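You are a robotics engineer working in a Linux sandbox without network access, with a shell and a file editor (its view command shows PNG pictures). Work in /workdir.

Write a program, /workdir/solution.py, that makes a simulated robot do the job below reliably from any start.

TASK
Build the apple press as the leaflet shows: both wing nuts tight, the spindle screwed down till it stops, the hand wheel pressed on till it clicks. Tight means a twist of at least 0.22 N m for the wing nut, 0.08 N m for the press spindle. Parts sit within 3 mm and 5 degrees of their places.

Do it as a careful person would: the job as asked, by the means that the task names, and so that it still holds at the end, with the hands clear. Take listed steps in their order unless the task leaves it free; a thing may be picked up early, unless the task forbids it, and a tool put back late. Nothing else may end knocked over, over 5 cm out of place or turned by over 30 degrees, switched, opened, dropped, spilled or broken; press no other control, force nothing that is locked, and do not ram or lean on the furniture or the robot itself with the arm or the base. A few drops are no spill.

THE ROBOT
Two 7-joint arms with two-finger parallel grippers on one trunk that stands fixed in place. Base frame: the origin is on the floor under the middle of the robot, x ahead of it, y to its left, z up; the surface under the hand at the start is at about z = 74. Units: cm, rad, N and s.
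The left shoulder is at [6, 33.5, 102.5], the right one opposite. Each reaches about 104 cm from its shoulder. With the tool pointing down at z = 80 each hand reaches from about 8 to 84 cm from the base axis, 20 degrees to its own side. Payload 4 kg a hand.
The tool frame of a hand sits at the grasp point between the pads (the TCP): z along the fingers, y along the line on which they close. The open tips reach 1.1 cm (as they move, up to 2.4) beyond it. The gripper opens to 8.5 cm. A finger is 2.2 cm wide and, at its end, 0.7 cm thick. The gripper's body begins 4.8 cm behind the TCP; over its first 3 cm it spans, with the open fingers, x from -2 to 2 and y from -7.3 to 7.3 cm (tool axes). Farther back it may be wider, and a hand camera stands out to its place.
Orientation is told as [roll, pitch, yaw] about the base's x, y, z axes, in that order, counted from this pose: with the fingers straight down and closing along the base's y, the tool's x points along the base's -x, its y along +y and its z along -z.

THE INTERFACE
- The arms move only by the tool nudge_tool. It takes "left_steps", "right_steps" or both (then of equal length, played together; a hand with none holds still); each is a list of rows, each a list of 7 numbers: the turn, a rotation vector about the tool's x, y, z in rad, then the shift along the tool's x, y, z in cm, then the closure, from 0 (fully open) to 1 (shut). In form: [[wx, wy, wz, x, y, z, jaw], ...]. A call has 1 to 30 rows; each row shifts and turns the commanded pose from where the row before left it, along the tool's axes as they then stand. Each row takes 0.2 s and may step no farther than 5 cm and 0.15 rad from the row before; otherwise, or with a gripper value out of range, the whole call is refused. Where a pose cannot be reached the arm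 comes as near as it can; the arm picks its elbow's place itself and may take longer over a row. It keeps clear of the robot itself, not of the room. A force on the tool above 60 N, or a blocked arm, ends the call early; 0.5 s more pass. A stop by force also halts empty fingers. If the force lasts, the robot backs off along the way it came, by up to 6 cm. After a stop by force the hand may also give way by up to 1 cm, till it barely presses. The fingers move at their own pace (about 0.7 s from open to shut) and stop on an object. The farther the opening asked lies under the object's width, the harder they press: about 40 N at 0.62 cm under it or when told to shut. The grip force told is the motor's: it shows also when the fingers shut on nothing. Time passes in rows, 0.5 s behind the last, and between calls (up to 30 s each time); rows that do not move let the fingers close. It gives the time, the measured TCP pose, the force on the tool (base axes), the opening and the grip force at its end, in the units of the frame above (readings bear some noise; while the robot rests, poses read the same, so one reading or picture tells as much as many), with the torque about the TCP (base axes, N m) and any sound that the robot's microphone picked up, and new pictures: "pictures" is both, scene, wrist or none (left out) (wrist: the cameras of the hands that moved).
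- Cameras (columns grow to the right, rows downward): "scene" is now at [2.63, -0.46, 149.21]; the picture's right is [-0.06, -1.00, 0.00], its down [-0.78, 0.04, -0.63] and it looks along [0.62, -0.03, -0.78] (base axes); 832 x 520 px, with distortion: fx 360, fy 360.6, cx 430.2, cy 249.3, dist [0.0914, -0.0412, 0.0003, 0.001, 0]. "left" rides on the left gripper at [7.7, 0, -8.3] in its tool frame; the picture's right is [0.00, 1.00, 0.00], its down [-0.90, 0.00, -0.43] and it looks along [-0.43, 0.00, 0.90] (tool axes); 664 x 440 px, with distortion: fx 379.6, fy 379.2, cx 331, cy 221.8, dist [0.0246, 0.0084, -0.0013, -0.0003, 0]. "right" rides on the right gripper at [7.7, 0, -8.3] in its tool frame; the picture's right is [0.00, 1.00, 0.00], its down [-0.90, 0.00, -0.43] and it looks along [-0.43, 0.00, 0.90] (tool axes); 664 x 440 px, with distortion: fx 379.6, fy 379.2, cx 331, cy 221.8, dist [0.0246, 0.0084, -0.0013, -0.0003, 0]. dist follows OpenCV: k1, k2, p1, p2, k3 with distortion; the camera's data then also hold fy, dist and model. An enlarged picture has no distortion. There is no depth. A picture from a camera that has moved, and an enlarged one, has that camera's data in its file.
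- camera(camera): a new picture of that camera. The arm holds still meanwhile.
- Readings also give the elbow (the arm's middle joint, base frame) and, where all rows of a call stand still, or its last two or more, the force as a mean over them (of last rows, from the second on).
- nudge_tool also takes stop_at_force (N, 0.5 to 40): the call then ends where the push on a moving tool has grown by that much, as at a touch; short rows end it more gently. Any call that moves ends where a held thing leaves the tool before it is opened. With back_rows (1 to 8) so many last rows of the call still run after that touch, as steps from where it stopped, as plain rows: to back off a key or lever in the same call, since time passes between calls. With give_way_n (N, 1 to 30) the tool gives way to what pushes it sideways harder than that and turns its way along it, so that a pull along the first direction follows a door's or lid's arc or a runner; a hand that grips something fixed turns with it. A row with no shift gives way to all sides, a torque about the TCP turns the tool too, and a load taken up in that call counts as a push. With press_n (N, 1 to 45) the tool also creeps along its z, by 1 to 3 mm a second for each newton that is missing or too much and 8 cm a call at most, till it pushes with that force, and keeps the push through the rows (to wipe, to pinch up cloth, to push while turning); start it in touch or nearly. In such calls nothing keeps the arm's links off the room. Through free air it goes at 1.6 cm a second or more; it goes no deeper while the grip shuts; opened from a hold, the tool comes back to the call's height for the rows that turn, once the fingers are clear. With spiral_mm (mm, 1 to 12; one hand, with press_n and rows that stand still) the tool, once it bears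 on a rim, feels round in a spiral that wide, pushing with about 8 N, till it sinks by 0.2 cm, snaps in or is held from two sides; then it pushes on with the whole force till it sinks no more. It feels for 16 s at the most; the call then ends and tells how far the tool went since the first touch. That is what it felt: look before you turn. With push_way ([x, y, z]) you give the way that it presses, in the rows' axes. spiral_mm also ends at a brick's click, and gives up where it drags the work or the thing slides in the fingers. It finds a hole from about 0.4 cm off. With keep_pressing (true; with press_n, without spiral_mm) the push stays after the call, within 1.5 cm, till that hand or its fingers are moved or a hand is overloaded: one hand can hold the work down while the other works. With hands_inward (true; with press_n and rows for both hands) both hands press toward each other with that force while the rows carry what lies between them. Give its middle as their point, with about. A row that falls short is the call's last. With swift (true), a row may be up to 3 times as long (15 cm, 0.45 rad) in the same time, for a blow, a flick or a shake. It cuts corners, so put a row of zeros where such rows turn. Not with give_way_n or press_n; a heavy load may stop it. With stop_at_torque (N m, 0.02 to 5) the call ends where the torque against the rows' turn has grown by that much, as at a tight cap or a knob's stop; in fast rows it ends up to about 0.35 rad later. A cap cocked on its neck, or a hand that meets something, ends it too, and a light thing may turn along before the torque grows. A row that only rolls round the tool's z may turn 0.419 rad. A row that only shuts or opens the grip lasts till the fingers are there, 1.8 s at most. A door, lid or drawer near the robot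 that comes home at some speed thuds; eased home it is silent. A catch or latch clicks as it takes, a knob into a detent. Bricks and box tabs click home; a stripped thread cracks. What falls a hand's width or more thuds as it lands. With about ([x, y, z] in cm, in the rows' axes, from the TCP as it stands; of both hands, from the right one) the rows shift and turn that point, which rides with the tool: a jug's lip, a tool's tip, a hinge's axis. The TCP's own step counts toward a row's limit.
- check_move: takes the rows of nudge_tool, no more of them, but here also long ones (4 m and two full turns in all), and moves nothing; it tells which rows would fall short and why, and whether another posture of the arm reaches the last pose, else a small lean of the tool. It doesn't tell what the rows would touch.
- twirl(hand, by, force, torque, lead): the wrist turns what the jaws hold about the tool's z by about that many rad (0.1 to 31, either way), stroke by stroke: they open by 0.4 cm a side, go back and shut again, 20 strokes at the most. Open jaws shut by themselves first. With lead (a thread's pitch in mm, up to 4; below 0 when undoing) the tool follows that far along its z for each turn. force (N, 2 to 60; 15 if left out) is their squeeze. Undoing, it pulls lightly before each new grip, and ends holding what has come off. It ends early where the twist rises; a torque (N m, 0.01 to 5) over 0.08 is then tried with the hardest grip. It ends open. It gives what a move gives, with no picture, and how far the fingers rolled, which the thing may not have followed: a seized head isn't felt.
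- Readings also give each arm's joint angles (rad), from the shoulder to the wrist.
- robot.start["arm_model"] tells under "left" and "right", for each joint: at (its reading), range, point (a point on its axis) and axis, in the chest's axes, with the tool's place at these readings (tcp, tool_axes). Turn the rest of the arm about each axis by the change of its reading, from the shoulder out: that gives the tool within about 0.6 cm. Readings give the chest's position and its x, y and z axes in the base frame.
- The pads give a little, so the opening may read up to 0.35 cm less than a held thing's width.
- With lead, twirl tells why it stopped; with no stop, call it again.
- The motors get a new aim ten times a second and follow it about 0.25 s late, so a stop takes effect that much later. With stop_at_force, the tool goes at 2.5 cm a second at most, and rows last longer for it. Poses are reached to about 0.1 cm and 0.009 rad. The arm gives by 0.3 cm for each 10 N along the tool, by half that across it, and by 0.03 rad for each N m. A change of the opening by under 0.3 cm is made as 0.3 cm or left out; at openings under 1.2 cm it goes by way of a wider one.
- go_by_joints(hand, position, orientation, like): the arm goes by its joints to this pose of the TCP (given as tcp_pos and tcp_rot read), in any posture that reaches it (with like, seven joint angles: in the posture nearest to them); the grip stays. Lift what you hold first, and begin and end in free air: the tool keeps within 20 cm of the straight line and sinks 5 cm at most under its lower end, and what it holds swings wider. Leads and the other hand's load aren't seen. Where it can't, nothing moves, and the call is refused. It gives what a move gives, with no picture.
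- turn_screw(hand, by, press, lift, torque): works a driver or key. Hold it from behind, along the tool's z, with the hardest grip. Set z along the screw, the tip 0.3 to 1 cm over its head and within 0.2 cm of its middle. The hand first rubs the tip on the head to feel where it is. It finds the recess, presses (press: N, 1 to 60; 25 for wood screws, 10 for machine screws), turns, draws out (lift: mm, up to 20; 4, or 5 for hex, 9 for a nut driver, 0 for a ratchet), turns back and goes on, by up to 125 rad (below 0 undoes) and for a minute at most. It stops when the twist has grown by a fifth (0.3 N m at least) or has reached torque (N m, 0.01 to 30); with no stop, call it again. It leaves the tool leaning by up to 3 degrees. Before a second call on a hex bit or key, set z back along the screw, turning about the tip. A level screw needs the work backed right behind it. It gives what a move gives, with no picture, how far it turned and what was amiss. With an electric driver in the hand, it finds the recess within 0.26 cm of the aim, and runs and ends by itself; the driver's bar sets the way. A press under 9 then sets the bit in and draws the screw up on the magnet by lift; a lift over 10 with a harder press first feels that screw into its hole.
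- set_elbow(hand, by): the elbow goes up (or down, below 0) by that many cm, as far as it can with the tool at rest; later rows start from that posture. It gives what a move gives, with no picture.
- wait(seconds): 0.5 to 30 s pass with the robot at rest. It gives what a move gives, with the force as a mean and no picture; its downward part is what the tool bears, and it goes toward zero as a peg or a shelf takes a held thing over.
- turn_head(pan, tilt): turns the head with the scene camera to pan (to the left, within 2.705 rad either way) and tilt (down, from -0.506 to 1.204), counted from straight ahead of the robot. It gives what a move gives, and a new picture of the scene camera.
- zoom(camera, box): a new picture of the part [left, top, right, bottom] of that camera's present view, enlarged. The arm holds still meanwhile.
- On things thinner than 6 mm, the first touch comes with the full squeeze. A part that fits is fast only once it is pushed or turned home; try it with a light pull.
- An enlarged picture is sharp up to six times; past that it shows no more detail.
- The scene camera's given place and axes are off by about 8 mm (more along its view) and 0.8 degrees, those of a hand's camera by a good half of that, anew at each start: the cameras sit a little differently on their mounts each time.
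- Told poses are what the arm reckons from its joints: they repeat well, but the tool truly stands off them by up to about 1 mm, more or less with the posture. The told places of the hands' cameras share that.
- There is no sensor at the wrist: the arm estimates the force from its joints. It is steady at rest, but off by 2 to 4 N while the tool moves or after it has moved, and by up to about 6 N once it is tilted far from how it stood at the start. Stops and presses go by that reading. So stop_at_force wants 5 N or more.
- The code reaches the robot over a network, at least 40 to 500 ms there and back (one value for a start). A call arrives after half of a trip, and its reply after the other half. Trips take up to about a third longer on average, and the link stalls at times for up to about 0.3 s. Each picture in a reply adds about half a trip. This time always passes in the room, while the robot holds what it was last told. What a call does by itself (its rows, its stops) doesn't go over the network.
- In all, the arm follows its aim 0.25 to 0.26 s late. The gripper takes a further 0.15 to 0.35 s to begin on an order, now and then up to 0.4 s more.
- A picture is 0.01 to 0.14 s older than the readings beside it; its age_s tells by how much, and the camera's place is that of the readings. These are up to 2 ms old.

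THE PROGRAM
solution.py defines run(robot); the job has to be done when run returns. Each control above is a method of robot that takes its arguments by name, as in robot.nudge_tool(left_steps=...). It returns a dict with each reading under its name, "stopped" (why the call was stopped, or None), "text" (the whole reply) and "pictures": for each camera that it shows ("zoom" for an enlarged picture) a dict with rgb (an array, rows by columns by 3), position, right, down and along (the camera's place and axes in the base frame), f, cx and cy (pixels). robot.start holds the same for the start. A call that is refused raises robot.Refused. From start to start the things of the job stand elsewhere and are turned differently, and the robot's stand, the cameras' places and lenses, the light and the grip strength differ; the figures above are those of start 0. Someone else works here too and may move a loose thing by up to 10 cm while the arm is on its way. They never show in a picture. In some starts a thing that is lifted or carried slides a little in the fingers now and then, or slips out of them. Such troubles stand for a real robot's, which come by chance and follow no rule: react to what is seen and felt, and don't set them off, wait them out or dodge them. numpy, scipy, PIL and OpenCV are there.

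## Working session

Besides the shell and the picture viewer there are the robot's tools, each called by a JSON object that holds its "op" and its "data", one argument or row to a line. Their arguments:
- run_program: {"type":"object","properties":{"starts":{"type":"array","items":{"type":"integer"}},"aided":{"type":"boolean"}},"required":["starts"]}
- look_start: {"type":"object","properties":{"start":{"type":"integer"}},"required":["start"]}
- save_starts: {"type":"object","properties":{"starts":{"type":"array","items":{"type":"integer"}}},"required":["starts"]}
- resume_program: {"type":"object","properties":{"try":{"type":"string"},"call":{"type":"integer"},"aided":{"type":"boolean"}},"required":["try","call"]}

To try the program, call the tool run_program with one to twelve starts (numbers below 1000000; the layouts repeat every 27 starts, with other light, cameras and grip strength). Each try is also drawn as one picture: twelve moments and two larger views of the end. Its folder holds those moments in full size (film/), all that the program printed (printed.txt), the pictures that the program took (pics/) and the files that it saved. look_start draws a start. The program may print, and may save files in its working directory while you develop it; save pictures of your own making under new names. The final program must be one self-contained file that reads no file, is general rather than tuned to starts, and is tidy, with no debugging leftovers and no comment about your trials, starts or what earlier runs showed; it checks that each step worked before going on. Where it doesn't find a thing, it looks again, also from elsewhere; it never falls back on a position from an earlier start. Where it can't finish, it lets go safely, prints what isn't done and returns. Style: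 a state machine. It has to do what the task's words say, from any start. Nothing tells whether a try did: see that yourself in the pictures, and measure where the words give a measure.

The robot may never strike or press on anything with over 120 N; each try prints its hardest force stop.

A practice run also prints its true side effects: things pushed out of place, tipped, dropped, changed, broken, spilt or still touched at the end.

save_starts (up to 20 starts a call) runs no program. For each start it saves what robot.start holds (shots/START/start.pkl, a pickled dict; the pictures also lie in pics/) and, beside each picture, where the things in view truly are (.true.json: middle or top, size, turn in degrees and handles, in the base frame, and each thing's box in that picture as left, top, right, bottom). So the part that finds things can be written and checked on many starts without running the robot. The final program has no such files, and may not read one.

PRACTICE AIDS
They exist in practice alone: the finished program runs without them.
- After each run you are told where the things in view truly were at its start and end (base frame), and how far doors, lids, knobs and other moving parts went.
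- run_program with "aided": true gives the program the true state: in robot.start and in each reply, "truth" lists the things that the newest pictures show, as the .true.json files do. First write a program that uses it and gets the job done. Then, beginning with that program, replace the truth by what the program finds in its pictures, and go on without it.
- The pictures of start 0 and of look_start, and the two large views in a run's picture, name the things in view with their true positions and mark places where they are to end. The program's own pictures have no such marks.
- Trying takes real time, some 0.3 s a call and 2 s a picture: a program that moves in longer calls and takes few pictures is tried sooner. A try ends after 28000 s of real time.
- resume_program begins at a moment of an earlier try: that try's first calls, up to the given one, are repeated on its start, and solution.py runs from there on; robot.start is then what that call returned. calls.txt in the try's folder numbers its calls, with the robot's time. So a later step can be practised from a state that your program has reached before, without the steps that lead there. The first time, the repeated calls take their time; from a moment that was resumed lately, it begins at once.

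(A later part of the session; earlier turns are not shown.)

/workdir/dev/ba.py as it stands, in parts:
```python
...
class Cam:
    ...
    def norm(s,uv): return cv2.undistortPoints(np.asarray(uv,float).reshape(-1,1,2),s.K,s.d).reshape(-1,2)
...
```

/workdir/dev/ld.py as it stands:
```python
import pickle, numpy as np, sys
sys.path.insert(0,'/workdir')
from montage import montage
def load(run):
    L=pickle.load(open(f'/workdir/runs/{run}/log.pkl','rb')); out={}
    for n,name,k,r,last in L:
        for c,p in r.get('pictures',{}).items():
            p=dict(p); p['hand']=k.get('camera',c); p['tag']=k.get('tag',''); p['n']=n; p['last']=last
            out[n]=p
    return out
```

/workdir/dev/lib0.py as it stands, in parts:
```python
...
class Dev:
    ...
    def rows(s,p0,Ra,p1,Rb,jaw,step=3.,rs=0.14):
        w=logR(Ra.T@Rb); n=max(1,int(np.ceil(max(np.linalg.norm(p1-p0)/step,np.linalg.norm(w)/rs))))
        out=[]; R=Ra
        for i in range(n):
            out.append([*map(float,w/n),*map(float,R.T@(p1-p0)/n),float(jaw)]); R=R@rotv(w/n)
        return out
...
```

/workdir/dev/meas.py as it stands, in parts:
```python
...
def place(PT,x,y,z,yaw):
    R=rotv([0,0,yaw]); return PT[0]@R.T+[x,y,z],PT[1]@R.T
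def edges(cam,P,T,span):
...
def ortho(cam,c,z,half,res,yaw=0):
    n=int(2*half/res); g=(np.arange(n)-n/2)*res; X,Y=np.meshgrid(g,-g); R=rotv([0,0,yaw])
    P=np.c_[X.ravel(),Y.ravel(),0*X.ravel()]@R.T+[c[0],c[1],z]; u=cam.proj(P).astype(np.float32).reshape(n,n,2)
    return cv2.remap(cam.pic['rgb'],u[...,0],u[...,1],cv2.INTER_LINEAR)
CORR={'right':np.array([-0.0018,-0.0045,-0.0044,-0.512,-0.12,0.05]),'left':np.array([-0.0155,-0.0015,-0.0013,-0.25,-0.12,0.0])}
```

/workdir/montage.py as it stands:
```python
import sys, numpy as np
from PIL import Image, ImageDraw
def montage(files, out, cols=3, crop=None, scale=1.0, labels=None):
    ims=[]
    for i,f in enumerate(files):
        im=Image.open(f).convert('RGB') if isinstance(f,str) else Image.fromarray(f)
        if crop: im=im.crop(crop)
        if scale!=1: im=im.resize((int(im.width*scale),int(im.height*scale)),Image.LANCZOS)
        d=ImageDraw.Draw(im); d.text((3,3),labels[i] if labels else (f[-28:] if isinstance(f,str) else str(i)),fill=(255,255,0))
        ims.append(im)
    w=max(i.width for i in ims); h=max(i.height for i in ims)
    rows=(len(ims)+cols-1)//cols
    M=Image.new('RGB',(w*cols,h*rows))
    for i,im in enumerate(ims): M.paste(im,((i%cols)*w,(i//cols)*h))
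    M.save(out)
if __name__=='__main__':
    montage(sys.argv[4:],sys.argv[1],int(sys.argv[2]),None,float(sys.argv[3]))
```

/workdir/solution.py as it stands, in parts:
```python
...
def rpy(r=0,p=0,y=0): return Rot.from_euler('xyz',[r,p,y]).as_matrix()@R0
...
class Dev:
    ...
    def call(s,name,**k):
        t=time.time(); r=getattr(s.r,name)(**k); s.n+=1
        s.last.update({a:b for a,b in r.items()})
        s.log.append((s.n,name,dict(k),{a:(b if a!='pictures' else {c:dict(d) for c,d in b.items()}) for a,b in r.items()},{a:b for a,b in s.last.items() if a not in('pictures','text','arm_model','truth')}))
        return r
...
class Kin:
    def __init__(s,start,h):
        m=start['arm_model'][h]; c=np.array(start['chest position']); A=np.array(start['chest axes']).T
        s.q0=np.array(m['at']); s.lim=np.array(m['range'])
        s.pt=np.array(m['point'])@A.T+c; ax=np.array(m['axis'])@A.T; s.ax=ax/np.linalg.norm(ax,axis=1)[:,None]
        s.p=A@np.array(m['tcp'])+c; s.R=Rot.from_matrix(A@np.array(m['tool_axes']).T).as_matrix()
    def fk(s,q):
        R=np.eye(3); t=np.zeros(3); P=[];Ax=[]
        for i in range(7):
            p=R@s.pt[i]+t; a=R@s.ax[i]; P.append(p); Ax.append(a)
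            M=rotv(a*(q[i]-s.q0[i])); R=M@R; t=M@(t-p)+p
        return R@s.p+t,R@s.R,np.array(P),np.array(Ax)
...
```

```bash
mkdir -p /workdir/src && cd /workdir
cat > src/10_geometry.py <<'E'
"""Builds the apple press of the leaflet with two arms and their hand cameras.

The parts are known by their shapes. They are found by matching their outlines in pictures,
taken with a grip that suits both the place they lie in and the place they go to, set in under
a force guard, and looked at again. Lengths are in cm, angles in rad, poses are 4 x 4 matrices.
"""
import itertools
from collections import namedtuple
from functools import lru_cache
from math import acos, atan2, ceil, cos, hypot, pi, radians, sin, sqrt

import cv2
import numpy as np
from scipy.spatial.transform import Rotation

TABLE = 74.0
X, Y, Z = np.eye(3)
DOWN = np.diag([-1.0, 1.0, -1.0, 1.0])


class Trouble(Exception):
    """A step did not go as it should."""


# ---------------------------------------------------------------------------------- poses

def frame(rotation=np.eye(3), position=(0.0, 0.0, 0.0)):
    pose = np.eye(4)
    pose[:3, :3], pose[:3, 3] = rotation, position
    return pose


def shift(vector):
    return frame(position=vector)


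def turn(vector, about=(0.0, 0.0, 0.0)):
    """The turn by a rotation vector about a point."""
    rotation = cv2.Rodrigues(np.asarray(vector, float))[0]
    return frame(rotation, about - rotation @ about)


def flat(x, y, z, yaw=0.0):
    return shift((x, y, z)) @ turn(Z * yaw)


def inverse(pose):
    return frame(pose[:3, :3].T, -pose[:3, :3].T @ pose[:3, 3])


def apply(pose, points):
    return np.asarray(points, float) @ pose[:3, :3].T + pose[:3, 3]


def unit(vector):
    vector = np.asarray(vector, float)
    return vector / (np.linalg.norm(vector, axis=-1, keepdims=True) + 1e-12)


def heading(angle):
    return np.array([cos(angle), sin(angle), 0.0])


def yaw_of(pose):
    return atan2(pose[1, 0], pose[0, 0])


def wrap(angle, period=2 * pi):
    return (angle + period / 2) % period - period / 2


def turn_between(a, b):
    """The rotation vector, in base axes, that takes the axes of a to those of b."""
    return Rotation.from_matrix(b[:3, :3] @ a[:3, :3].T).as_rotvec()


def distance(a, b):
    return float(np.linalg.norm(a[:3, 3] - b[:3, 3]))


def angle(a, b):
    return float(np.linalg.norm(turn_between(a, b)))


def displace(pose, twist):
    """The pose shifted by twist[:3] and turned by twist[3:] about its origin, in base axes."""
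    return shift(twist[:3]) @ turn(twist[3:], pose[:3, 3]) @ pose


def blend(a, b, share):
    return displace(a, share * np.r_[b[:3, 3] - a[:3, 3], turn_between(a, b)])


def line(a, b, step=3.0, swing=0.12):
    """Evenly spaced poses after a, up to and with b."""
    count = max(1, ceil(distance(a, b) / step), ceil(angle(a, b) / swing))
    return [blend(a, b, k / count) for k in range(1, count + 1)]


# --------------------------------------------------------------------------------- solids

class Solid(namedtuple('Solid', 'pose half bore')):
    """A box of these half sizes or, where bore is a radius, a tube about its z."""

    def moved(self, pose):
        return Solid(pose @ self.pose, self.half, self.bore)

    def local(self, points):
        return (points - self.pose[:3, 3]) @ self.pose[:3, :3]

    def distances(self, points):
        """Signed distances of points from the surface."""
        local = np.abs(self.local(points))
        if self.bore is None:
            out = local - self.half
        else:
            radius = np.hypot(local[..., 0], local[..., 1])
            across = radius - self.half[0]
            if self.bore:
                across = np.maximum(across, self.bore - radius)
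            out = np.stack([across, local[..., 2] - self.half[2]], -1)
        return np.linalg.norm(np.maximum(out, 0), axis=-1) + np.minimum(out.max(-1), 0)

    def hides(self, points, eye, skin=0.04):
        """Which of the points the solid hides from the eye."""
        start = self.local(points)
        way = self.local(eye) - start + 1e-9
        ends = np.stack([(sign * (self.half - skin) - start) / way for sign in (-1, 1)])
        enter, leave = np.maximum(ends.min(0).max(1), 0), np.minimum(ends.max(0).min(1), 1)
        if self.bore is None:
            return enter < leave
        square = (way[:, :2] ** 2).sum(1)
        middle = -(start[:, :2] * way[:, :2]).sum(1) / square
        miss = (start[:, :2] ** 2).sum(1) - middle ** 2 * square
        outer, inner = (np.sqrt(np.maximum(radius ** 2 - miss, 0) / square)
                        for radius in (self.half[0] - skin, self.bore + skin * (self.bore > 0)))
        enter, leave = np.maximum(enter, middle - outer), np.minimum(leave, middle + outer)
        return (enter < leave) & ((enter < middle - inner) | (leave > middle + inner))

    def surface(self, spacing):
        """Points spread over the surface."""
        def spread(low, high):
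            return np.linspace(low, high, ceil((high - low) / spacing) + 1)

        if self.bore is None:
            grid = np.stack(np.meshgrid(*[spread(-h, h) for h in self.half]), -1).reshape(-1, 3)
            return apply(self.pose, grid[(np.abs(grid) > self.half - 1e-6).any(1)])
        points = []
        for radius in spread(self.bore, self.half[0]):
            on_wall = radius == self.half[0] or 0 < radius == self.bore
            count = max(1, ceil(2 * pi * radius / spacing))
            for z in spread(-self.half[2], self.half[2]) if on_wall else (-self.half[2], self.half[2]):
                points += [radius * heading(2 * pi * k / count) + Z * z for k in range(count)]
        return apply(self.pose, points)


def box(xs, ys, zs):
    ends = np.array([xs, ys, zs], float)
    return Solid(shift(ends.mean(1)), np.abs(ends[:, 1] - ends[:, 0]) / 2, None)


def tube(radius, zs, bore=0.0, at=(0.0, 0.0)):
    return Solid(shift((*at, (zs[0] + zs[1]) / 2)), np.array([radius, radius, (zs[1] - zs[0]) / 2]), bore)


def bar(a, b, width, thickness):
    """A box round the stretch from a to b in the y-z plane, this wide along x."""
    a, b = np.array([0.0, *a]), np.array([0.0, *b])
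    along = unit(b - a)
    half = np.array([width, thickness, np.linalg.norm(b - a) + 0.7 * thickness]) / 2
    return Solid(frame(np.c_[X, np.cross(along, X), along], (a + b) / 2), half, None)


def both_sides(solids):
    """The solids with their twins half a turn round z."""
    return list(solids) + [solid.moved(turn(Z * pi)) for solid in solids]


def hidden(solids, points, eye):
    mask = np.zeros(len(points), bool)
    for solid in solids:
        mask |= solid.hides(points, eye)
    return mask


def clearance(solids, points, radii):
    """The least room between balls and the solids or the table; below 0 they overlap."""
    least = float((points[:, 2] - radii).min() - TABLE)
    low, high = (points - radii[:, None]).min(0), (points + radii[:, None]).max(0)
    for solid in solids:
        centre, reach = solid.pose[:3, 3], np.abs(solid.pose[:3, :3]) @ solid.half
        if (np.maximum(low - centre, centre - high) - reach).max() < least:
            least = min(least, float((solid.distances(points) - radii).min()))
    return least


# ------------------------------------------------------------------------------- outlines

def stroke(a, b, spacing=0.25):
    """An edge as rows of a point and the way the edge runs there."""
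    a, b = np.array(a, float), np.array(b, float)
    count = max(2, round(np.linalg.norm(b - a) / spacing))
    shares = (np.arange(count)[:, None] + 0.5) / count
    return np.c_[a + (b - a) * shares, np.tile(unit(b - a), (count, 1))]


def chain(corners, spacing=0.25):
    return np.vstack([stroke(a, b, spacing) for a, b in zip(corners, corners[1:])])


def oblong(xs, ys, z, spacing=0.25):
    return chain([(xs[i], ys[j], z) for i, j in ((0, 0), (1, 0), (1, 1), (0, 1), (0, 0))], spacing)


def ring(radius, z, at=(0.0, 0.0), spacing=0.25, gap=0.0):
    """A level circle, left open by the angle gap to either side of +x."""
    count = max(20, round(2 * pi * radius / spacing))
    angles = gap + (2 * pi - 2 * gap) * (np.arange(count) + 0.5) / count
    c, s = np.cos(angles), np.sin(angles)
    return np.c_[at[0] + radius * c, at[1] + radius * s, np.full(count, z), -s, c, 0 * c]


def moved(edges, pose):
    return np.c_[apply(pose, edges[:, :3]), edges[:, 3:] @ pose[:3, :3].T]


def around(edges, count):
    """The edges repeated count times round z."""
    return np.vstack([moved(edges, turn(Z * 2 * pi * k / count)) for k in range(count)])


Barrel = namedtuple('Barrel', 'radius zs at', defaults=[(0.0, 0.0)])


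def flanks(barrel, eye):
    """The two lines along which a round wall turns away from the eye."""
    towards = eye[:2] - barrel.at
    spread = acos(min(1.0, barrel.radius / (hypot(*towards) + 1e-9)))
    feet = [(*barrel.at, 0) + barrel.radius * heading(atan2(towards[1], towards[0]) + side * spread)
            for side in (-1, 1)]
    return np.vstack([stroke(foot + Z * barrel.zs[0], foot + Z * barrel.zs[1], 0.15) for foot in feet])
E
python3 - <<'E'
import sys; sys.path.insert(0,'/workdir/dev')
from meas import *
P=load('004_start0')
def C(n): return Cam(P[n],CORR[P[n]['hand']])
# spindle: features picked in views 49,52,55 (montage coordinates minus offsets)
c=[C(49),C(52),C(55)]
print('peg top',tri(c,[(979-664,678-441),(322,1139-882),(986-664,1146-882)]))
print('head top',tri(c,[(987-664,712-441),(353,1166-882),(1020-664,1168-882)]))
ims=[ortho(C(n),(84,-29),75.2,6,0.02) for n in (49,55)]+[ortho(C(37),(71.9,-29.7),76.2,9,0.03),ortho(C(102),(67.2,-5),79.4,18,0.06)]
montage(ims,'/workdir/tmp/m1.png',2)
E
```

```text
peg top (array([ 83.829, -31.943,  75.629]), [array([-1.1,  1.4]), array([-1.1,  0.3]), array([ 1. , -2.2])])
head top (array([ 84.745, -31.768,  75.776]), [array([-0.9,  1.3]), array([-1.1, -0.3]), array([ 1.1, -1.4])])
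```

View /workdir/tmp/m1.png

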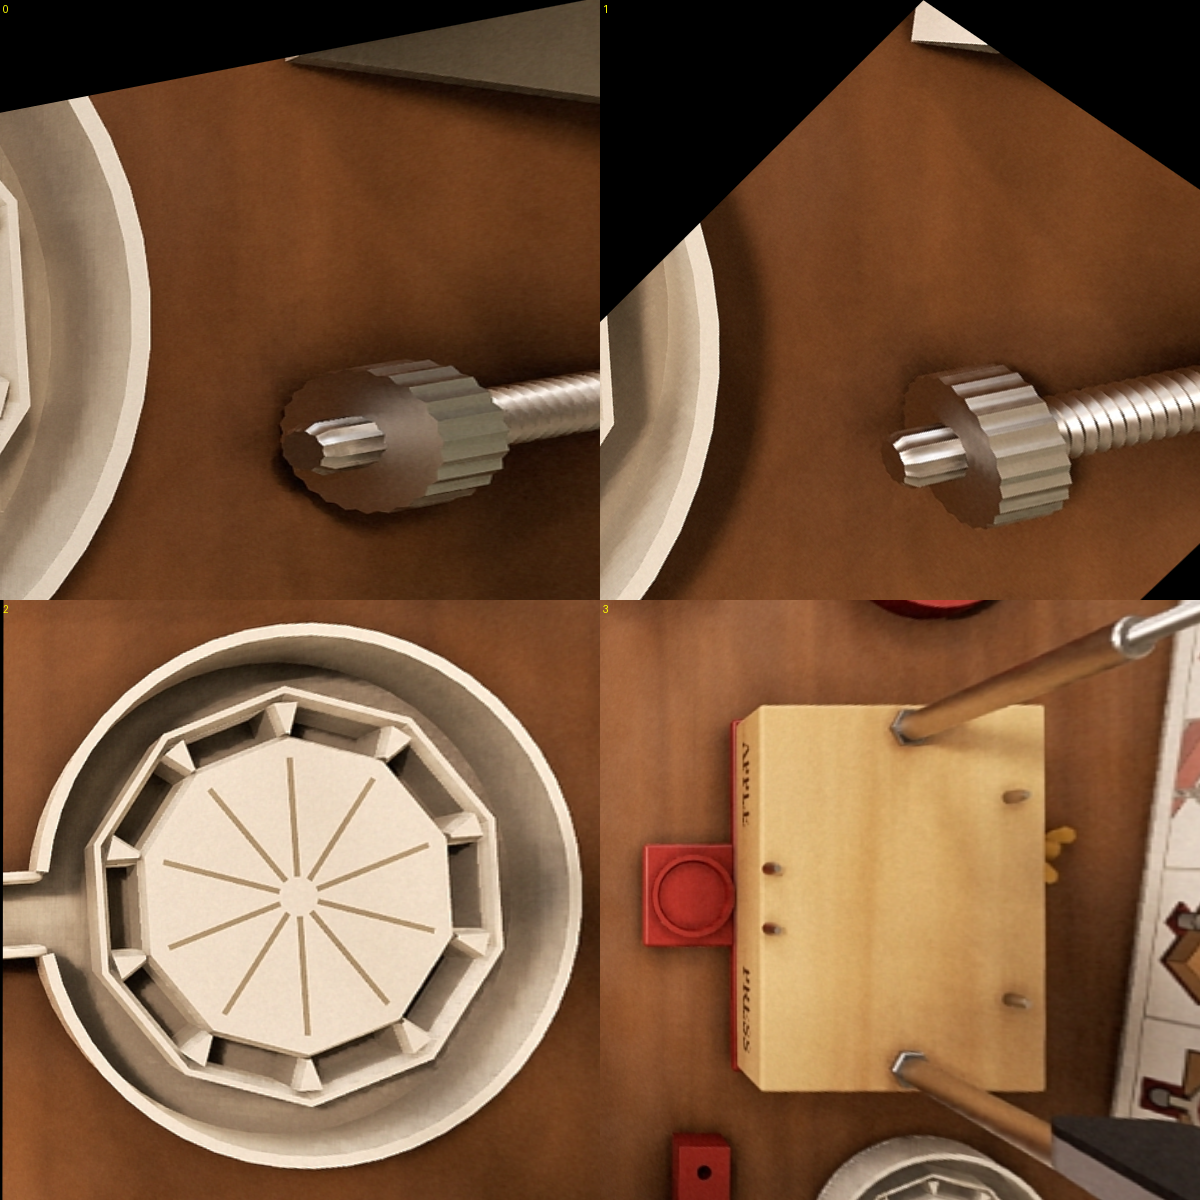

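```bash
cd /workdir && cat > src/30_vision.py <<'E'


# --------------------------------------------------------------------------------- vision

LEVEL = np.array([[1.0, 0, 0, 0, 0, 0], [0, 1, 0, 0, 0, 0], [0, 0, 0, 0, 0, 1]])


def sample(image, pixels):
    """The image's values at pixels, an array of rows and columns of (u, v)."""
    return cv2.remap(image, np.ascontiguousarray(pixels, np.float32), None, cv2.INTER_LINEAR,
                     borderMode=cv2.BORDER_REPLICATE)


def soften(image, sigma):
    return cv2.GaussianBlur(image, (0, 0), sigma)


def grain(image, known=None):
    """How edges run in an image: cos and sin of twice the normal's angle, near 0 off edges."""
    du, dv = (cv2.Sobel(image, cv2.CV_32F, *order, scale=1 / 8) for order in ((1, 0), (0, 1)))
    uu, vv, uv = (du * du).sum(2), (dv * dv).sum(2), (du * dv).sum(2)
    power = uu + vv
    noise = 5 * np.median(power if known is None else power[known]) + 1.0
    return (np.dstack([uu - vv, 2 * uv]) / (power + noise)[..., None]).astype(np.float32)


def doubled(normals):
    return np.stack([normals[:, 0] ** 2 - normals[:, 1] ** 2, 2 * normals[:, 0] * normals[:, 1]], -1)


def tints(image, ground):
    """Maps, from 0 to 1, of how much each pixel looks like each material, beside the table's colour."""
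    red, green, blue = np.moveaxis(np.log((image + 6) / (ground + 6)), -1, 0)

    def ramp(value, low, high):
        return np.clip((value - low) / (high - low), 0, 1).astype(np.float32)

    return {'light': ramp(green, -2.0, 2.0),
            'red': ramp(red - green, 0.15, 0.45) * ramp(blue - green, 0.05, 0.3),
            'pale': ramp(blue - red, 0.15, 0.5),
            'wood': ramp(green - red, 0.08, 0.22) * ramp(green, 0.2, 0.5) * ramp(blue - green, 0.45, 0.25),
            'brass': ramp(green - blue, 0.2, 0.5) * ramp(green - red, -0.05, 0.1)}


class View:
    """A picture, with the pose of its camera and the solids of the hand that are in its way."""

    def __init__(self, picture, correction, blinds=(), ground=None):
        axes = np.array([picture[key] for key in ('right', 'down', 'along')], float).T
        self.pose = frame(Rotation.from_matrix(axes).as_matrix(), picture['position']) @ correction
        self.eye = self.pose[:3, 3]
        self.focal = np.array([picture['f'], picture.get('fy', picture['f'])], float)
        self.centre = np.array([picture['cx'], picture['cy']], float)
        self.lens = picture.get('dist') or (0, 0, 0, 0, 0)
        self.image = soften(picture['rgb'].astype(np.float32), 0.8)
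        self.size = np.array(self.image.shape[1::-1])
        self.blinds = list(blinds)
        self.ground = np.median(self.image[::4, ::4], (0, 1)) if ground is None else ground
        self.grain = grain(self.image)

    def project(self, points):
        local = (points - self.eye) @ self.pose[:3, :3]
        depth = np.maximum(local[..., 2], 1e-3)
        u, v = np.clip(local[..., 0] / depth, -3, 3), np.clip(local[..., 1] / depth, -3, 3)
        k1, k2, p1, p2, _ = self.lens
        r2 = u * u + v * v
        bulge = 1 + r2 * (k1 + k2 * r2)
        return self.centre + self.focal * np.stack([u * bulge + 2 * p1 * u * v + p2 * (r2 + 2 * u * u),
                                                    v * bulge + 2 * p2 * u * v + p1 * (r2 + 2 * v * v)], -1)

    def scale(self, point):
        """Pixels to a cm at a point."""
        return self.focal[0] / max(np.linalg.norm(point - self.eye), 1.0)

    def shows(self, points, solids=()):
        pixels = self.project(points)
        mask = ((pixels > 4) & (pixels < self.size - 5)).all(1)
        mask[mask] = ~hidden([*self.blinds, *solids], points[mask], self.eye)
        return mask

    def outline(self, shape, pose, others):
        """The points of a shape's edges that are in sight, and the edges' normals in the picture."""
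        edges = moved(shape.outline(apply(inverse(pose), self.eye)), pose)
        edges = edges[self.shows(edges[:, :3], [*shape.placed(pose), *others])]
        along = unit(self.project(edges[:, :3] + 0.01 * edges[:, 3:]) - self.project(edges[:, :3]))
        return edges[:, :3], np.c_[-along[:, 1], along[:, 0]]

    def nearest_edges(self, pixels, normals, span):
        """How far along their normals the pixels lie from edges, and how clear these are."""
        steps = np.arange(-ceil(span) - 1, ceil(span) + 1.1, 0.5)
        across = pixels[:, None] + steps[:, None] * normals[:, None]
        along = np.c_[normals[:, 1], -normals[:, 0]][:, None]
        profile = sum(sample(self.image, across + k * along) for k in (-2, -1, 0, 1, 2)) / 5
        slope = np.linalg.norm(profile[:, 2:] - profile[:, :-2], axis=2)
        before, here, after, steps = slope[:, :-2], slope[:, 1:-1], slope[:, 2:], steps[2:-2]
        lined_up = (sample(self.grain, across[:, 2:-2]) * doubled(normals)[:, None]).sum(2)
        clear = ((here >= after) & (here > before)) * np.clip(2 * lined_up - 0.4, 0, 1)
        best = np.arange(len(pixels)), (clear * here ** 0.3 * np.exp(-(steps / span) ** 2)).argmax(1)
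        bend = np.minimum(before[best] - 2 * here[best] + after[best], -1e-6)
        return steps[best[1]] + np.clip(0.25 * (before[best] - after[best]) / bend, -0.5, 0.5), clear[best]


def motions(points, pose, freedoms):
    """How the points move with each freedom, a twist about the pose's origin."""
    return freedoms[:, None, :3] + np.cross(freedoms[:, None, 3:], points - pose[:3, 3])


def scan(sightings, pose, freedoms, counts, blur, others=()):
    """The pose that matches best, of a grid that reaches one freedom to either side."""
    grid = np.array(list(itertools.product(*[np.linspace(-1, 1, count) for count in counts])))
    scores = np.zeros(len(grid))

    def spread(view, points):
        return view.project(points + np.tensordot(grid, motions(points, pose, freedoms), 1))

    for view, shape in sightings:
        points, normals = view.outline(shape, pose, others)
        if len(points) < 5:
            continue
        every = ceil(len(points) / 250)
        sigma = max(0.6, blur * view.scale(points.mean(0)))
        field = soften(view.grain, sigma) * sqrt(1 + sigma * sigma / 2)
        scores += (sample(field, spread(view, points[::every])) * doubled(normals[::every])).sum(2).mean(1)
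        for tint, weight, marks in shape.marks:
            marks = apply(pose, marks)
            marks = marks[view.shows(marks, [*shape.placed(pose), *others])]
            if len(marks):
                scores += weight * sample(tints(view.image, view.ground)[tint], spread(view, marks)).mean(1)
    return displace(pose, grid[scores.argmax()] @ freedoms)


Match = namedtuple('Match', 'pose support count')


def fit(sightings, pose, freedoms, spans, others=()):
    """Draws a pose onto the edges found within spans of it; a freedom's length is its spread."""
    amounts, agree = np.zeros(len(freedoms)), np.zeros(0)
    for span in spans:
        guess = displace(pose, amounts @ freedoms)
        slopes, misses, weights = [], [], []
        for view, shape in sightings:
            points, normals = view.outline(shape, guess, others)
            if len(points) < 5:
                continue
            pixels, scale = view.project(points), view.scale(points.mean(0))
            offsets, clear = view.nearest_edges(pixels, normals, max(1.5, span * scale))
            spread = max(0.5, 0.35 * span * scale)
            nudged = view.project(points + 0.01 * motions(points, guess, freedoms))
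            slopes.append(((nudged - pixels) * normals).sum(2).T / (0.01 * spread))
            misses.append(offsets / spread)
            weights.append(clear)
        if not slopes:
            return Match(pose, 0.0, 0)
        slopes, misses, weights = np.vstack(slopes), np.concatenate(misses), np.concatenate(weights)
        step = np.zeros(len(freedoms))
        for _ in range(6):
            trust = 0.3 * weights / (1 + (misses - slopes @ step) ** 2)
            step = np.linalg.solve(slopes.T * trust @ slopes + np.eye(len(step)),
                                   slopes.T * trust @ misses - amounts)
        amounts += step
        agree = weights * (np.abs(misses - slopes @ step) < 2)
    return Match(displace(pose, amounts @ freedoms), float(agree.mean()), len(agree))


class Chart:
    """Pictures laid out as maps of a stretch of the table, level by level, to search in."""

    def __init__(self, views, low, high, cell):
        self.views, self.low, self.cell = views, np.array(low, float), cell
        xs, ys = (np.arange(low[k], high[k] + cell, cell) for k in (0, 1))
        self.grid = np.stack(np.meshgrid(xs, ys), -1)
        self.levels = {}

    def level(self, z):
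        if z not in self.levels:
            points = np.dstack([self.grid, np.full(self.grid.shape[:2], z)])
            maps, total = {}, np.full(self.grid.shape[:2], 0.05, np.float32)
            for view in self.views:
                coarse = points[::4, ::4]
                shown = view.shows(coarse.reshape(-1, 3)).reshape(coarse.shape[:2]).astype(np.uint8)
                shown = cv2.resize(cv2.erode(shown, None), total.shape[::-1]) > 0
                if shown.sum() < 100:
                    continue
                sigma = max(0.3, 0.35 * self.cell * view.scale(points[shown].mean(0)))
                image = sample(soften(view.image, sigma), view.project(points))
                weight = (shown * unit(view.eye - points)[..., 2] ** 4).astype(np.float32)
                cosine, sine = cv2.split(soften(grain(image, shown), 0.7))
                for name, values in {'cos': cosine, 'sin': sine, **tints(image, view.ground)}.items():
                    maps[name] = maps.get(name, 0) + weight * values
                total += weight
            self.levels[z] = {name: values / total for name, values in maps.items()}
        return self.levels[z]

    def terms(self, shape, pose):
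        """The maps, cells and weights whose sum tells how well the shape fits at a place."""
        eye = np.array([0.0, 0.0, 500.0])
        edges = moved(shape.outline(apply(inverse(pose), eye)), pose)
        edges = edges[(np.abs(edges[:, 5]) < 0.5) & ~hidden(shape.placed(pose), edges[:, :3], eye)]
        edges = edges[::ceil(len(edges) / 160)]
        weights = -doubled(unit(edges[:, 3:5])) / len(edges)
        terms = [('cos', edges[:, :3], weights[:, 0]), ('sin', edges[:, :3], weights[:, 1])]
        return terms + [(tint, apply(pose, marks), np.full(len(marks), weight / len(marks)))
                        for tint, weight, marks in shape.marks]

    def search(self, shape, rest, yaws, count):
        """The best few poses of a shape that rests in this way, turned by one of the yaws."""
        rows, columns = self.grid.shape[:2]
        best, best_yaw = np.full((rows, columns), -9.0, np.float32), np.zeros((rows, columns))
        for yaw in yaws:
            score = np.zeros((rows, columns), np.float32)
            for name, points, weights in self.terms(shape, turn(Z * yaw) @ rest):
                cells = np.rint(points[:, :2] / self.cell).astype(int)
                for (u, v), z, weight in zip(cells.tolist(), points[:, 2].tolist(), weights.tolist()):
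                    values = self.level(round(z * 2) / 2).get(name)
                    if values is not None and abs(u) < columns and abs(v) < rows:
                        score[max(-v, 0):rows - max(v, 0), max(-u, 0):columns - max(u, 0)] += \
                            weight * values[max(v, 0):rows + min(v, 0), max(u, 0):columns + min(u, 0)]
            best_yaw[score > best] = yaw
            best = np.maximum(best, score)
        found = []
        for _ in range(count):
            v, u = np.unravel_index(best.argmax(), best.shape)
            found.append((float(best[v, u]), flat(*self.grid[v, u], 0, best_yaw[v, u]) @ rest))
            cv2.circle(best, (int(u), int(v)), round(1.5 / self.cell), -9.0, -1)
        return found
E
cat > src/20_shapes.py <<'E'


# ------------------------------------------------------------------------------ the shapes

class Shape:
    """Solids that take up room, and the edges, round walls and coloured spots that show."""

    def __init__(self, solids, edges=(), barrels=(), marks=()):
        self.solids, self.barrels = list(solids), list(barrels)
        self.edges = np.vstack([np.zeros((0, 6)), *edges])
        self.marks = [(tint, weight, np.asarray(points)[:, :3]) for tint, weight, points in marks]
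        self.skin = np.vstack([np.zeros((0, 3))] + [solid.surface(0.8) for solid in solids])

    def placed(self, pose):
        return [solid.moved(pose) for solid in self.solids]

    def outline(self, eye):
        return np.vstack([self.edges] + [flanks(barrel, eye) for barrel in self.barrels])
E
cat > src/40_arm.py <<'E'


# ------------------------------------------------------------------------- hands and arms

FULL_GAP = 8.5
PAD = 1.1
CAMERA = frame(np.array([[0, 1, 0], [-0.9027, 0, -0.4302], [-0.4302, 0, 0.9027]]).T, (7.7, 0, -8.3))
PICTURE = np.array([664, 440])


def tip(gap):
    """How far the finger tips reach beyond the TCP at an opening."""
    return sqrt(5.75 ** 2 - (3.7 - (FULL_GAP - gap) / 2) ** 2) - 3.3


@lru_cache(maxsize=None)
def hand_solids(gap):
    """The fingers, their links and the body of a gripper, in the tool's frame."""
    side, end = gap / 2, tip(gap)
    inner, outer = (side + 0.75, end - 4.55), (side + 2.6, end - 5.2)
    elbow = (5.6 + 0.085 * gap, -6.8 - 0.26 * gap)
    fingers = [box((-PAD, PAD), (side, side + 0.74), (end - 3.75, end)),
               box((-0.75, 0.75), (side + 0.7, side + 1.44), (end - 4.3, end - 0.7))]
    links = [bar((1.27, -8.2), inner, 3.9, 1.2), bar(inner, outer, 2.0, 1.2), bar(outer, elbow, 2.7, 1.3)]
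    body = [box((-1.9, 1.9), (-2.4, 2.4), (-7.0, -5.0)), box((-1.9, 1.9), (-4.3, 4.3), (-10.2, -7.0)),
            box((-5.4, -3.0), (-1.5, 1.5), (-12.5, -8.4))]
    return both_sides(fingers), both_sides(links) + body


@lru_cache(maxsize=None)
def hand_balls(gap):
    """Balls that cover a hand and its wrist, each grown by the room it should be given."""
    fingers, links = hand_solids(gap)
    groups = [(np.vstack([solid.surface(0.56) for solid in fingers]), 0.0),
              (np.vstack([solid.surface(1.0) for solid in links]), 0.3),
              ([(0, 0, -z) for z in (12.5, 14.0)], 4.5),
              ([(0, 0, -z) for z in (16.5, 19.0, 22.0, 25.0, 28.0)], 5.2),
              ([(0, 0, -31.0)], 7.5),
              ([(8.2, 0, -10.0), (5.5, 0, -11.0)], 2.7),
              ([(6.0, y, -17.0) for y in (-3, 0, 3)], 3.2)]
    return (np.vstack([points for points, _ in groups]),
            np.concatenate([np.full(len(points), radius) for points, radius in groups]))


def finger_strips(inner, outer, root, end):
    """The pale strips on the sides of the fingers, which the hand's own camera sees."""
    edges, pale, dark = [], [], []
    for side in (-1, 1):
        def lengthwise(y, x=PAD):
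            return stroke((x, side * y, root + 0.1), (x, side * y, end - 0.6), 0.1)

        edges += [lengthwise(inner), lengthwise(outer)]
        edges += [stroke((PAD, side * (inner + 0.08), z), (PAD, side * (outer - 0.08), z), 0.04) for z in (root, end)]
        pale += [lengthwise(inner + 0.1), lengthwise(outer - 0.1)]
        dark += [lengthwise(inner - 0.08)]
    return Shape([], edges, marks=[('light', 3.0, np.vstack(pale)), ('light', -3.0, np.vstack(dark))])


STRIPS = {FULL_GAP: finger_strips(4.47, 4.99, -2.52, 0.93),
          FULL_GAP / 2: finger_strips(2.335, 2.855, -1.38, 2.07),
          0.0: finger_strips(0.06, 0.575, -1.20, 2.25)}


def calibrate_camera(sightings, tool):
    """The correction of a hand camera's pose that puts the fingers where its pictures show them."""
    camera = sightings[0][0].pose
    in_camera = inverse(camera) @ tool
    sightings = [(view, Shape([], [moved(shape.edges, in_camera)],
                              marks=[(tint, weight, apply(in_camera, points)) for tint, weight, points in shape.marks]))
                 for view, shape in sightings]
    axes = camera[:3, :3].T
    shifts, turns = np.c_[axes, 0 * axes], np.c_[0 * axes, axes]
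    pose = scan(sightings, camera, shifts * [[1.5], [1.5], [2.4]], (31, 21, 21), 0.06)
    pose = scan(sightings, pose, np.r_[shifts * [[0.12], [0.24], [0.3]], turns[2:] * 0.03], (9, 9, 9, 9), 0.02)
    match = fit(sightings, pose, np.r_[shifts * 0.4, turns * 0.01], (0.1, 0.07, 0.05, 0.04, 0.03, 0.03))
    return inverse(match.pose) @ camera, match.support


def zyz(matrices, flip):
    """Angles about z, y and z that make up rotations; flip picks the other of the two answers."""
    first = np.arctan2(flip * matrices[:, 1, 2], flip * matrices[:, 0, 2])
    last = np.arctan2(flip * matrices[:, 2, 1], -flip * matrices[:, 2, 0])
    return first, flip * np.arccos(np.clip(matrices[:, 2, 2], -1, 1)), last


class Limb:
    """The geometry of an arm: a ball joint at the shoulder, an elbow and a ball joint at the wrist."""
    UPPER, FORE, HAND = 42.08, 31.43, 30.95
    LONGEST = 72.4
    SWIVELS = np.array([0.0, -0.4, 0.4, 0.8])

    def __init__(self, side, start):
        joints = np.array(start['arm_model'][side]['point'])
        self.sign = 1 if side == 'left' else -1
        self.shoulder = apply(frame(np.array(start['chest axes']).T, start['chest position']),
                              (*joints[0, :2], joints[1, 2]))

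    def wrist(self, pose):
        return pose[..., :3, 3] - self.HAND * pose[..., :3, 2]

    def postures(self, poses):
        """The easiest joint angles for each pose, and their strain, which is endless out of reach."""
        count = len(self.SWIVELS)
        poses = np.repeat(np.reshape(poses, (-1, 4, 4)), count, 0)
        swivel = np.tile(self.SWIVELS, len(poses) // count)[:, None]
        wrist = self.wrist(poses)
        length = np.linalg.norm(wrist - self.shoulder, axis=1)
        span, out = np.clip(length, 15, 73.4)[:, None], unit(wrist - self.shoulder)
        up = unit(Z - out * out[:, 2:])
        bulge = up * np.cos(swivel) - self.sign * np.cross(out, up) * np.sin(swivel)
        near = (self.UPPER ** 2 + span ** 2 - self.FORE ** 2) / (2 * span)
        upper = unit(out * near + bulge * np.sqrt(self.UPPER ** 2 - near ** 2))
        fore, hinge = unit(out * span - upper * self.UPPER), np.cross(bulge, out)
        shoulder, elbow = (np.stack([np.cross(hinge, bone), hinge, bone], -1) for bone in (upper, fore))
        q1, q2, q3 = zyz(shoulder, np.where(shoulder[:, 2, 0] < 0, 1, -1))
        q4 = np.arccos(np.clip((upper * fore).sum(1), -1, 1))
        hand = elbow.transpose(0, 2, 1) @ poses[:, :3, :3] * [-1, -1, 1]
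        q5, q6, q7 = zyz(hand, np.where(hand[:, 0, 2] > -0.25, 1, -1))
        joints = np.c_[-q1 * self.sign, q2, q3 * self.sign, q4, q5 * self.sign, q6, q7 * self.sign]

        def over(value, easy, hard):
            return np.where(value > hard, np.inf, (np.maximum(value - easy, 0) / (hard - easy)) ** 2)

        strain = (1.5 * over(length, 66, self.LONGEST) + over(-length, -40, -28) + over(-wrist[:, 0], -32, -24)
                  + over(np.abs(q5), 1.3, 2.4) + over(np.abs(q6), 1.7, 1.97) + 2 * over(np.abs(q7), 1.6, 2.8)
                  + 0.5 * over(-np.abs(q6), -0.5, 0) + 0.3 * (swivel[:, 0] - 0.1) ** 2).reshape(-1, count)
        best = np.arange(len(strain)), strain.argmin(1)
        return joints.reshape(-1, count, 7)[best], strain[best]

    def strain(self, poses):
        return self.postures(poses)[1]

    def forearm(self, pose):
        """Balls that cover the forearm, wherever the elbow is likely to be."""
        wrist = self.wrist(pose)
        return wrist + np.outer((6, 12, 18), unit(self.shoulder + 15 * Z - wrist)), np.array([7.0, 8.0, 9.0])

    def polar(self, pose):
        """A pose as the wrist's bearing, range and height, and the hand's lean and roll from there."""
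        offset = self.wrist(pose) - self.shoulder
        bearing = atan2(offset[1], offset[0])
        hand = turn(-Z * bearing) @ pose
        lean = unit(np.cross(-Z, hand[:3, 2])) * acos(np.clip(-hand[2, 2], -1, 1))
        return np.array([bearing, hypot(*offset[:2]), offset[2], *lean[:2], yaw_of(turn(-lean) @ hand)])

    def from_polar(self, values):
        bearing, extent, height, *lean, roll = values
        hand = turn(Z * bearing) @ turn((*lean, 0)) @ turn(Z * (roll + pi)) @ DOWN
        return shift(self.shoulder + extent * heading(bearing) + height * Z + self.HAND * hand[:3, 2]) @ hand

    def raised(self, pose, height):
        """The pose lifted, and drawn in as far as the arm's length asks."""
        values = self.polar(pose)
        values[2] += height
        values[1] = min(values[1], sqrt(max((self.LONGEST - 1) ** 2 - values[2] ** 2, 900)))
        return self.from_polar(values)

    def arc(self, a, b):
        """Poses after a, up to b, on a way that keeps the joints within their ranges."""
        start, end = self.polar(a), self.polar(b)
        poses = [self.from_polar(values) for values in np.linspace(start, end, 9)]
        count = ceil(8 * max(max(distance(*pair) / 4.0, angle(*pair) / 0.13) for pair in zip(poses, poses[1:])))
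        return [self.from_polar(values) for values in np.linspace(start, end, max(count, 1) + 1)[1:]]
E
cat > build.py <<'E'
"""python3 build.py [extra dev files...] -> solution.py (with dev hooks unless --final); also tmp/sol.py for import"""
import sys,glob
args=[a for a in sys.argv[1:] if not a.startswith('--')]
src=''.join(open(f).read() for f in sorted(glob.glob('/workdir/src/*.py')))
open('/workdir/tmp/sol.py','w').write(src)
if '--lib' not in sys.argv:
    out=src if '--final' in sys.argv else src+''.join('\n\n'+open(f).read() for f in args)+'\n\n'+open('/workdir/dev/hook.py').read()
    open('/workdir/solution.py','w').write(out)
E
python3 build.py --lib && cat > tmp/t.py <<'E'
import sys,pickle,time; sys.path[:0]=['/workdir/tmp','/workdir/dev']
from sol import *; import lib0
from ld import load
np.set_printoptions(precision=4,suppress=True,linewidth=170)
st=pickle.load(open('/workdir/shots/0/start.pkl','rb'))
rng=np.random.default_rng(0)
for h in ('left','right'):
    L=Limb(h,st); K=lib0.Kin(st,h); print(L.shoulder)
    for i in range(5):
        T=frame(lib0.rpy(*rng.normal(size=2)*.4,np.pi+rng.normal()),(rng.uniform(45,75),L.sign*rng.uniform(-5,50),rng.uniform(78,105)))
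        q,c=L.postures(T); p,R,_,_=K.fk(q[0]); print(q[0].round(2),c.round(2),(p-T[:3,3]).round(2),round(angle(frame(R),T),3),round(distance(L.from_polar(L.polar(T)),T)+angle(L.from_polar(L.polar(T)),T),6),L.polar(T)[5].round(2))
g,old=pickle.load(open('/workdir/tmp/fing.pkl','rb'))
for s in (1,2,3,7):
    P=load(f'005_start{s}')
    for h in ('right','left'):
        ps=[p for p in P.values() if p['hand']==h and p['tag']=='finger']; t=time.time()
        tool=frame(lib0.rpy(*ps[0]['last'][h+'_tcp_rot']),ps[0]['last'][h+'_tcp_pos'])
        c,sup=calibrate_camera([(View(p,np.eye(4)),sh) for p,sh in zip(ps,STRIPS.values())],tool)
        v=np.r_[turn_between(np.eye(4),c),c[:3,3]]; print(s,h,v,v-old[s,h],round(sup,2),round(time.time()-t,1))
E
python3 tmp/t.py
```

```text
[  5.9668  33.0124 102.49  ]
[-0.22  0.26  0.    1.62 -0.07  1.29 -0.4 ] [0.] [ 0.03 -0.11  0.  ] 0.0 0.0 0.42
[-0.35  1.52  0.    0.11 -0.57  1.8   1.1 ] [inf] [-0.41 -0.24  0.02] 0.0 0.0 -1.15
[-0.    0.36  0.    2.57 -0.47 -0.75  1.79] [inf] [ 0.01 -0.1  -0.01] 0.0 0.0 -1.29
[-0.17  0.19  0.    2.09 -0.53  0.57  0.75] [0.03] [ 0.03 -0.1   0.  ] 0.0 0.0 -0.34
[-0.11  1.24  0.    0.11 -0.29  2.03  0.76] [inf] [-5.03 -0.67 -1.46] 0.0 0.0 -0.86
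[  5.9932 -32.9876 102.49  ]
[-0.05  0.9   0.    1.13 -0.44  1.19  0.06] [0.] [0.01 0.16 0.  ] 0.001 0.0 -0.12
[ 0.04  0.78  0.    1.33 -0.16  1.26  0.81] [0.] [-0.    0.15 -0.  ] 0.001 0.0 0.74
[ 0.62  0.99 -0.    0.75  0.63  1.36 -0.57] [0.23] [-0.08  0.13 -0.02] 0.0 0.0 -0.45
[ 0.17  0.83 -0.    2.39 -0.82 -0.91  0.78] [0.9] [ 0.01  0.15 -0.02] 0.001 0.0 -0.01
[ 0.15  1.13 -0.    0.91 -0.59  1.17  0.58] [0.] [-0.02  0.16  0.01] 0.001 0.0 0.32
1 right [ 0.0022 -0.0021 -0.0028  0.3873 -0.2959 -0.778 ] [-0.0002 -0.0011  0.0005  0.015   0.0387  0.0074] 0.61 1.6
1 left [-0.0002 -0.0007  0.0015  0.2619 -0.2375 -0.2716] [ 0.0002 -0.0004  0.0004  0.0466 -0.0156 -0.011 ] 0.71 1.5
2 right [ 0.0059 -0.0037 -0.0091  0.3351 -0.3698  0.0183] [ 0.     -0.0004 -0.001  -0.0145  0.0099 -0.0529] 0.66 1.5
2 left [ 0.0016  0.0046 -0.0034 -0.1549  0.368  -1.9528] [-0.0003  0.0005 -0.      0.0349 -0.049  -0.0534] 0.75 1.5
3 right [-0.0029  0.0001  0.0039  0.3482 -0.1826  1.2289] [-0.0001  0.0008 -0.0019 -0.027   0.0118  0.0419] 0.94 1.4
3 left [-0.0057  0.0049  0.0022  0.4118  0.1836  0.3575] [ 0.0016 -0.0002  0.0001  0.0171  0.0617 -0.0106] 0.9 1.4
7 right [0.001  0.0019 0.0028 0.0004 0.2624 0.2914] [ 0.0001  0.0023 -0.0022 -0.0184  0.0305 -0.029 ] 0.85 1.8
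7 left [-0.0068 -0.0057  0.0069  0.0449 -0.1113 -0.7688] [-0.0032  0.0005  0.0004  0.0026 -0.0829 -0.0005] 0.9 1.8
```

```bash
cd /workdir && cat > src/50_hand.py <<'E'


class Hand(Limb):
    """One arm of the robot: its readings, its moves and its camera."""

    def __init__(self, robot, side):
        super().__init__(side, robot.start)
        self.robot, self.side = robot, side
        self.correction, self.mount = np.eye(4), CAMERA
        self.opening = FULL_GAP
        self.read(robot.start)
        self.aim, self.settled = self.pose, 1

    def read(self, reply):
        def value(name):
            return np.array(reply[f'{self.side}_{name}'], float)

        self.pose = frame(Rotation.from_euler('xyz', value('tcp_rot')).as_matrix(), value('tcp_pos')) @ DOWN
        self.gap, self.squeeze = float(value('finger_gap')), float(value('grip_force'))
        self.force, self.torque, self.joints = value('contact_force'), value('torque'), value('joint angles')
        self.text = reply['text']

    def rows(self, poses):
        steps = [inverse(a) @ b for a, b in zip([self.aim, *poses], poses)]
        return [[*turn_between(np.eye(4), step).tolist(), *step[:3, 3].tolist(), 1 - self.opening / FULL_GAP]
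                for step in steps]

    def can_follow(self, poses):
        poses = poses[::-ceil(len(poses) / 30)][::-1]
        return 'fall short' not in self.robot.check_move(**{f'{self.side}_steps': self.rows(poses)})['text']

    def follow(self, poses, **options):
        """Moves through the poses, one to a row. Tells whether it got to the end."""
        for first in range(0, len(poses), 30):
            part = poses[first:first + 30]
            reply = self.robot.nudge_tool(**{f'{self.side}_steps': self.rows(part)}, **options)
            self.read(reply)
            lost = bool(reply['stopped']) or distance(self.pose, part[-1]) > 0.6 or angle(self.pose, part[-1]) > 0.06
            self.settled = 1 if lost or 'press_n' in options else min(self.settled + 1, 4)
            self.aim = blend(part[-1], self.pose, 1 / self.settled)
            if lost:
                return False
        return True

    def slide(self, pose, step=2.0, **options):
        return self.follow(line(self.aim, pose, step, min(0.12, step / 10)), **options)

    def swing(self, pose, joints):
        """Goes by the joints, to end in the posture nearest to the given one."""
        orientation = Rotation.from_matrix((pose @ DOWN)[:3, :3]).as_euler('xyz')
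        try:
            self.read(self.robot.go_by_joints(hand=self.side, position=pose[:3, 3].tolist(),
                                              orientation=orientation.tolist(), like=joints.tolist()))
        except self.robot.Refused:
            return False
        self.aim, self.settled = self.pose, 1
        return distance(self.pose, pose) < 1.0

    def open_to(self, gap):
        self.opening = float(np.clip(gap, 0, FULL_GAP))
        self.follow([self.aim] * 2)

    def solids(self, pose=None):
        fingers, links = hand_solids(round(min(max(self.gap, 0), FULL_GAP), 1))
        return [solid.moved(self.pose if pose is None else pose) for solid in fingers + links]

    def photograph(self, points=None):
        """A picture of the hand's camera, enlarged so that it just holds the points, if there are any."""
        if points is not None:
            local = apply(inverse(self.pose @ self.mount), points)
            pixels = np.clip(PICTURE / 2 + 380 * local[:, :2] / np.maximum(local[:, 2:], 1), 0, PICTURE)
            half = PICTURE / 2 * max(1 / 6, ((np.ptp(pixels, axis=0) + 8) / PICTURE).max())
            if half[0] < 0.42 * PICTURE[0]:
                middle = np.clip((pixels.min(0) + pixels.max(0)) / 2, half, PICTURE - half)
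                window = np.rint([*(middle - half), *(middle + half)]).astype(int).tolist()
                return self.robot.zoom(camera=self.side, box=window)['pictures']['zoom']
        return self.robot.camera(camera=self.side)['pictures'][self.side]

    def view(self, points=None):
        return View(self.photograph(points), self.correction, self.solids())

    def calibrate(self):
        """Finds how the camera really sits on the hand, from the fingers at three openings."""
        self.mount, sightings = CAMERA, []
        for gap, strips in reversed(STRIPS.items()):
            self.open_to(gap)
            corners = list(itertools.product((-0.4, 2.8), (-gap / 2 - 2, gap / 2 + 2), (tip(gap) - 4, tip(gap) + 1)))
            sightings.append((View(self.photograph(apply(self.pose, corners)), np.eye(4)), strips))
        self.correction, support = calibrate_camera(sightings, self.pose)
        self.mount = inverse(self.pose) @ sightings[0][0].pose @ self.correction
        return support > 0.45

    def looking(self, eye, target, roll=0.0):
        """The pose that puts the camera at eye, looking at target, on the hand's far side but for roll."""
        along = unit(np.subtract(target, eye))
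        right = unit(np.cross(along, heading(roll) + Z * 0.01))
        return frame(np.c_[right, np.cross(along, right), along], eye) @ inverse(self.mount)
E
cat > dev/hook.py <<'E'
# ---- dev hook (not part of the final program)
import pickle as _pk, traceback as _tb, time as _tm
_LOG=open('log.txt','w'); _REC=[]; _STATE={'clock':0,'n':0,'truth':None}
def note(*a):
    with np.printoptions(precision=3,suppress=True,linewidth=200):
        print('[%d %.0f]'%(_STATE['n'],_STATE['clock']),*[('%.3f'%x if isinstance(x,float) else x) for x in a],file=_LOG,flush=True)
class _Proxy:
    def __init__(s,r): s._r=r; s.start=r.start; s.Refused=r.Refused
    def __getattr__(s,name):
        f=getattr(s._r,name)
        def call(**k):
            _STATE['n']+=1
            try: r=f(**k)
            except s.Refused as e:
                _REC.append((name,k,('refused',str(e)))); note('REFUSED',name,e); raise
            _STATE['clock']=r.get('clock',_STATE['clock']); _STATE['truth']=r.get('truth',_STATE['truth'])
            q=dict(r); q['pictures']={c:{**p,'rgb':cv2.imencode('.png',p['rgb'])[1]} for c,p in r.get('pictures',{}).items()}
            _REC.append((name,k,q))
            extra=[l for l in r['text'].split('\n') if l and not l.startswith(('clock','left_','right_','chest','head pan','every row','truth','picture'))]
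            if r['stopped'] or (extra and name not in('zoom','camera')): note('  <%s>'%name,r['stopped'],'|'.join(extra)[:400])
            return r
        return call
_run=run
def run(robot):
    try: _run(_Proxy(robot))
    except Exception: note(_tb.format_exc()); raise
    finally:
        note('cpu',_tm.process_time()); st=dict(robot.start); st['pictures']={}
        _pk.dump((st,_REC),open('rec.pkl','wb'))
E
cat > dev/e5.py <<'E'
def run(robot):
    hands=[Hand(robot,s) for s in ('left','right')]; out={'views':[],'corr':{}}
    def park(h): return h.looking((48,h.sign*48,122),(48,h.sign*48,74),h.sign*0.3)
    for h in hands:
        if h.pose[2,3]<110: h.slide(shift(Z*(110-h.pose[2,3]))@h.aim,3)
    for h in hands:
        T=park(h); note(h.side,h.swing(T,h.postures(T)[0][0]),h.joints,h.postures(T))
    for h in hands:
        note(h.side,'cal',h.calibrate(),h.mount[:3,3]); out['corr'][h.side]=h.correction
        for x,y in ((58,46),(79,46),(79,12),(58,12)):
            T=h.looking((x,h.sign*y,116),(x,h.sign*y,74)); path=h.arc(h.aim,T); ok=h.can_follow(path)
            note(ok,h.follow(path),h.joints,h.postures(T)); p=h.photograph(); out['views'].append((h.side,p,h.pose))
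        h.follow(h.arc(h.aim,park(h)))
    _pk.dump(out,open('survey.pkl','wb'))
E
python3 build.py dev/e5.py; python3 - <<'E'
import pickle,numpy as np
A=np.array([[*(s:=pickle.load(open(f'/workdir/shots/{i}/start.pkl','rb')))['left_tcp_pos'],*s['right_tcp_pos'],*s['chest position']] for i in range(27)]); print(A.min(0),A.max(0))
E
```

```text
[ 3.9120e+01  1.6190e+01  1.0045e+02  3.7520e+01 -2.5130e+01  1.0017e+02
 -3.0000e-02 -2.0000e-02  1.0246e+02] [ 5.3590e+01  4.9150e+01  1.1076e+02  5.3710e+01 -2.1300e+00  1.1091e+02
  2.0000e-02  2.0000e-02  1.0250e+02]
```

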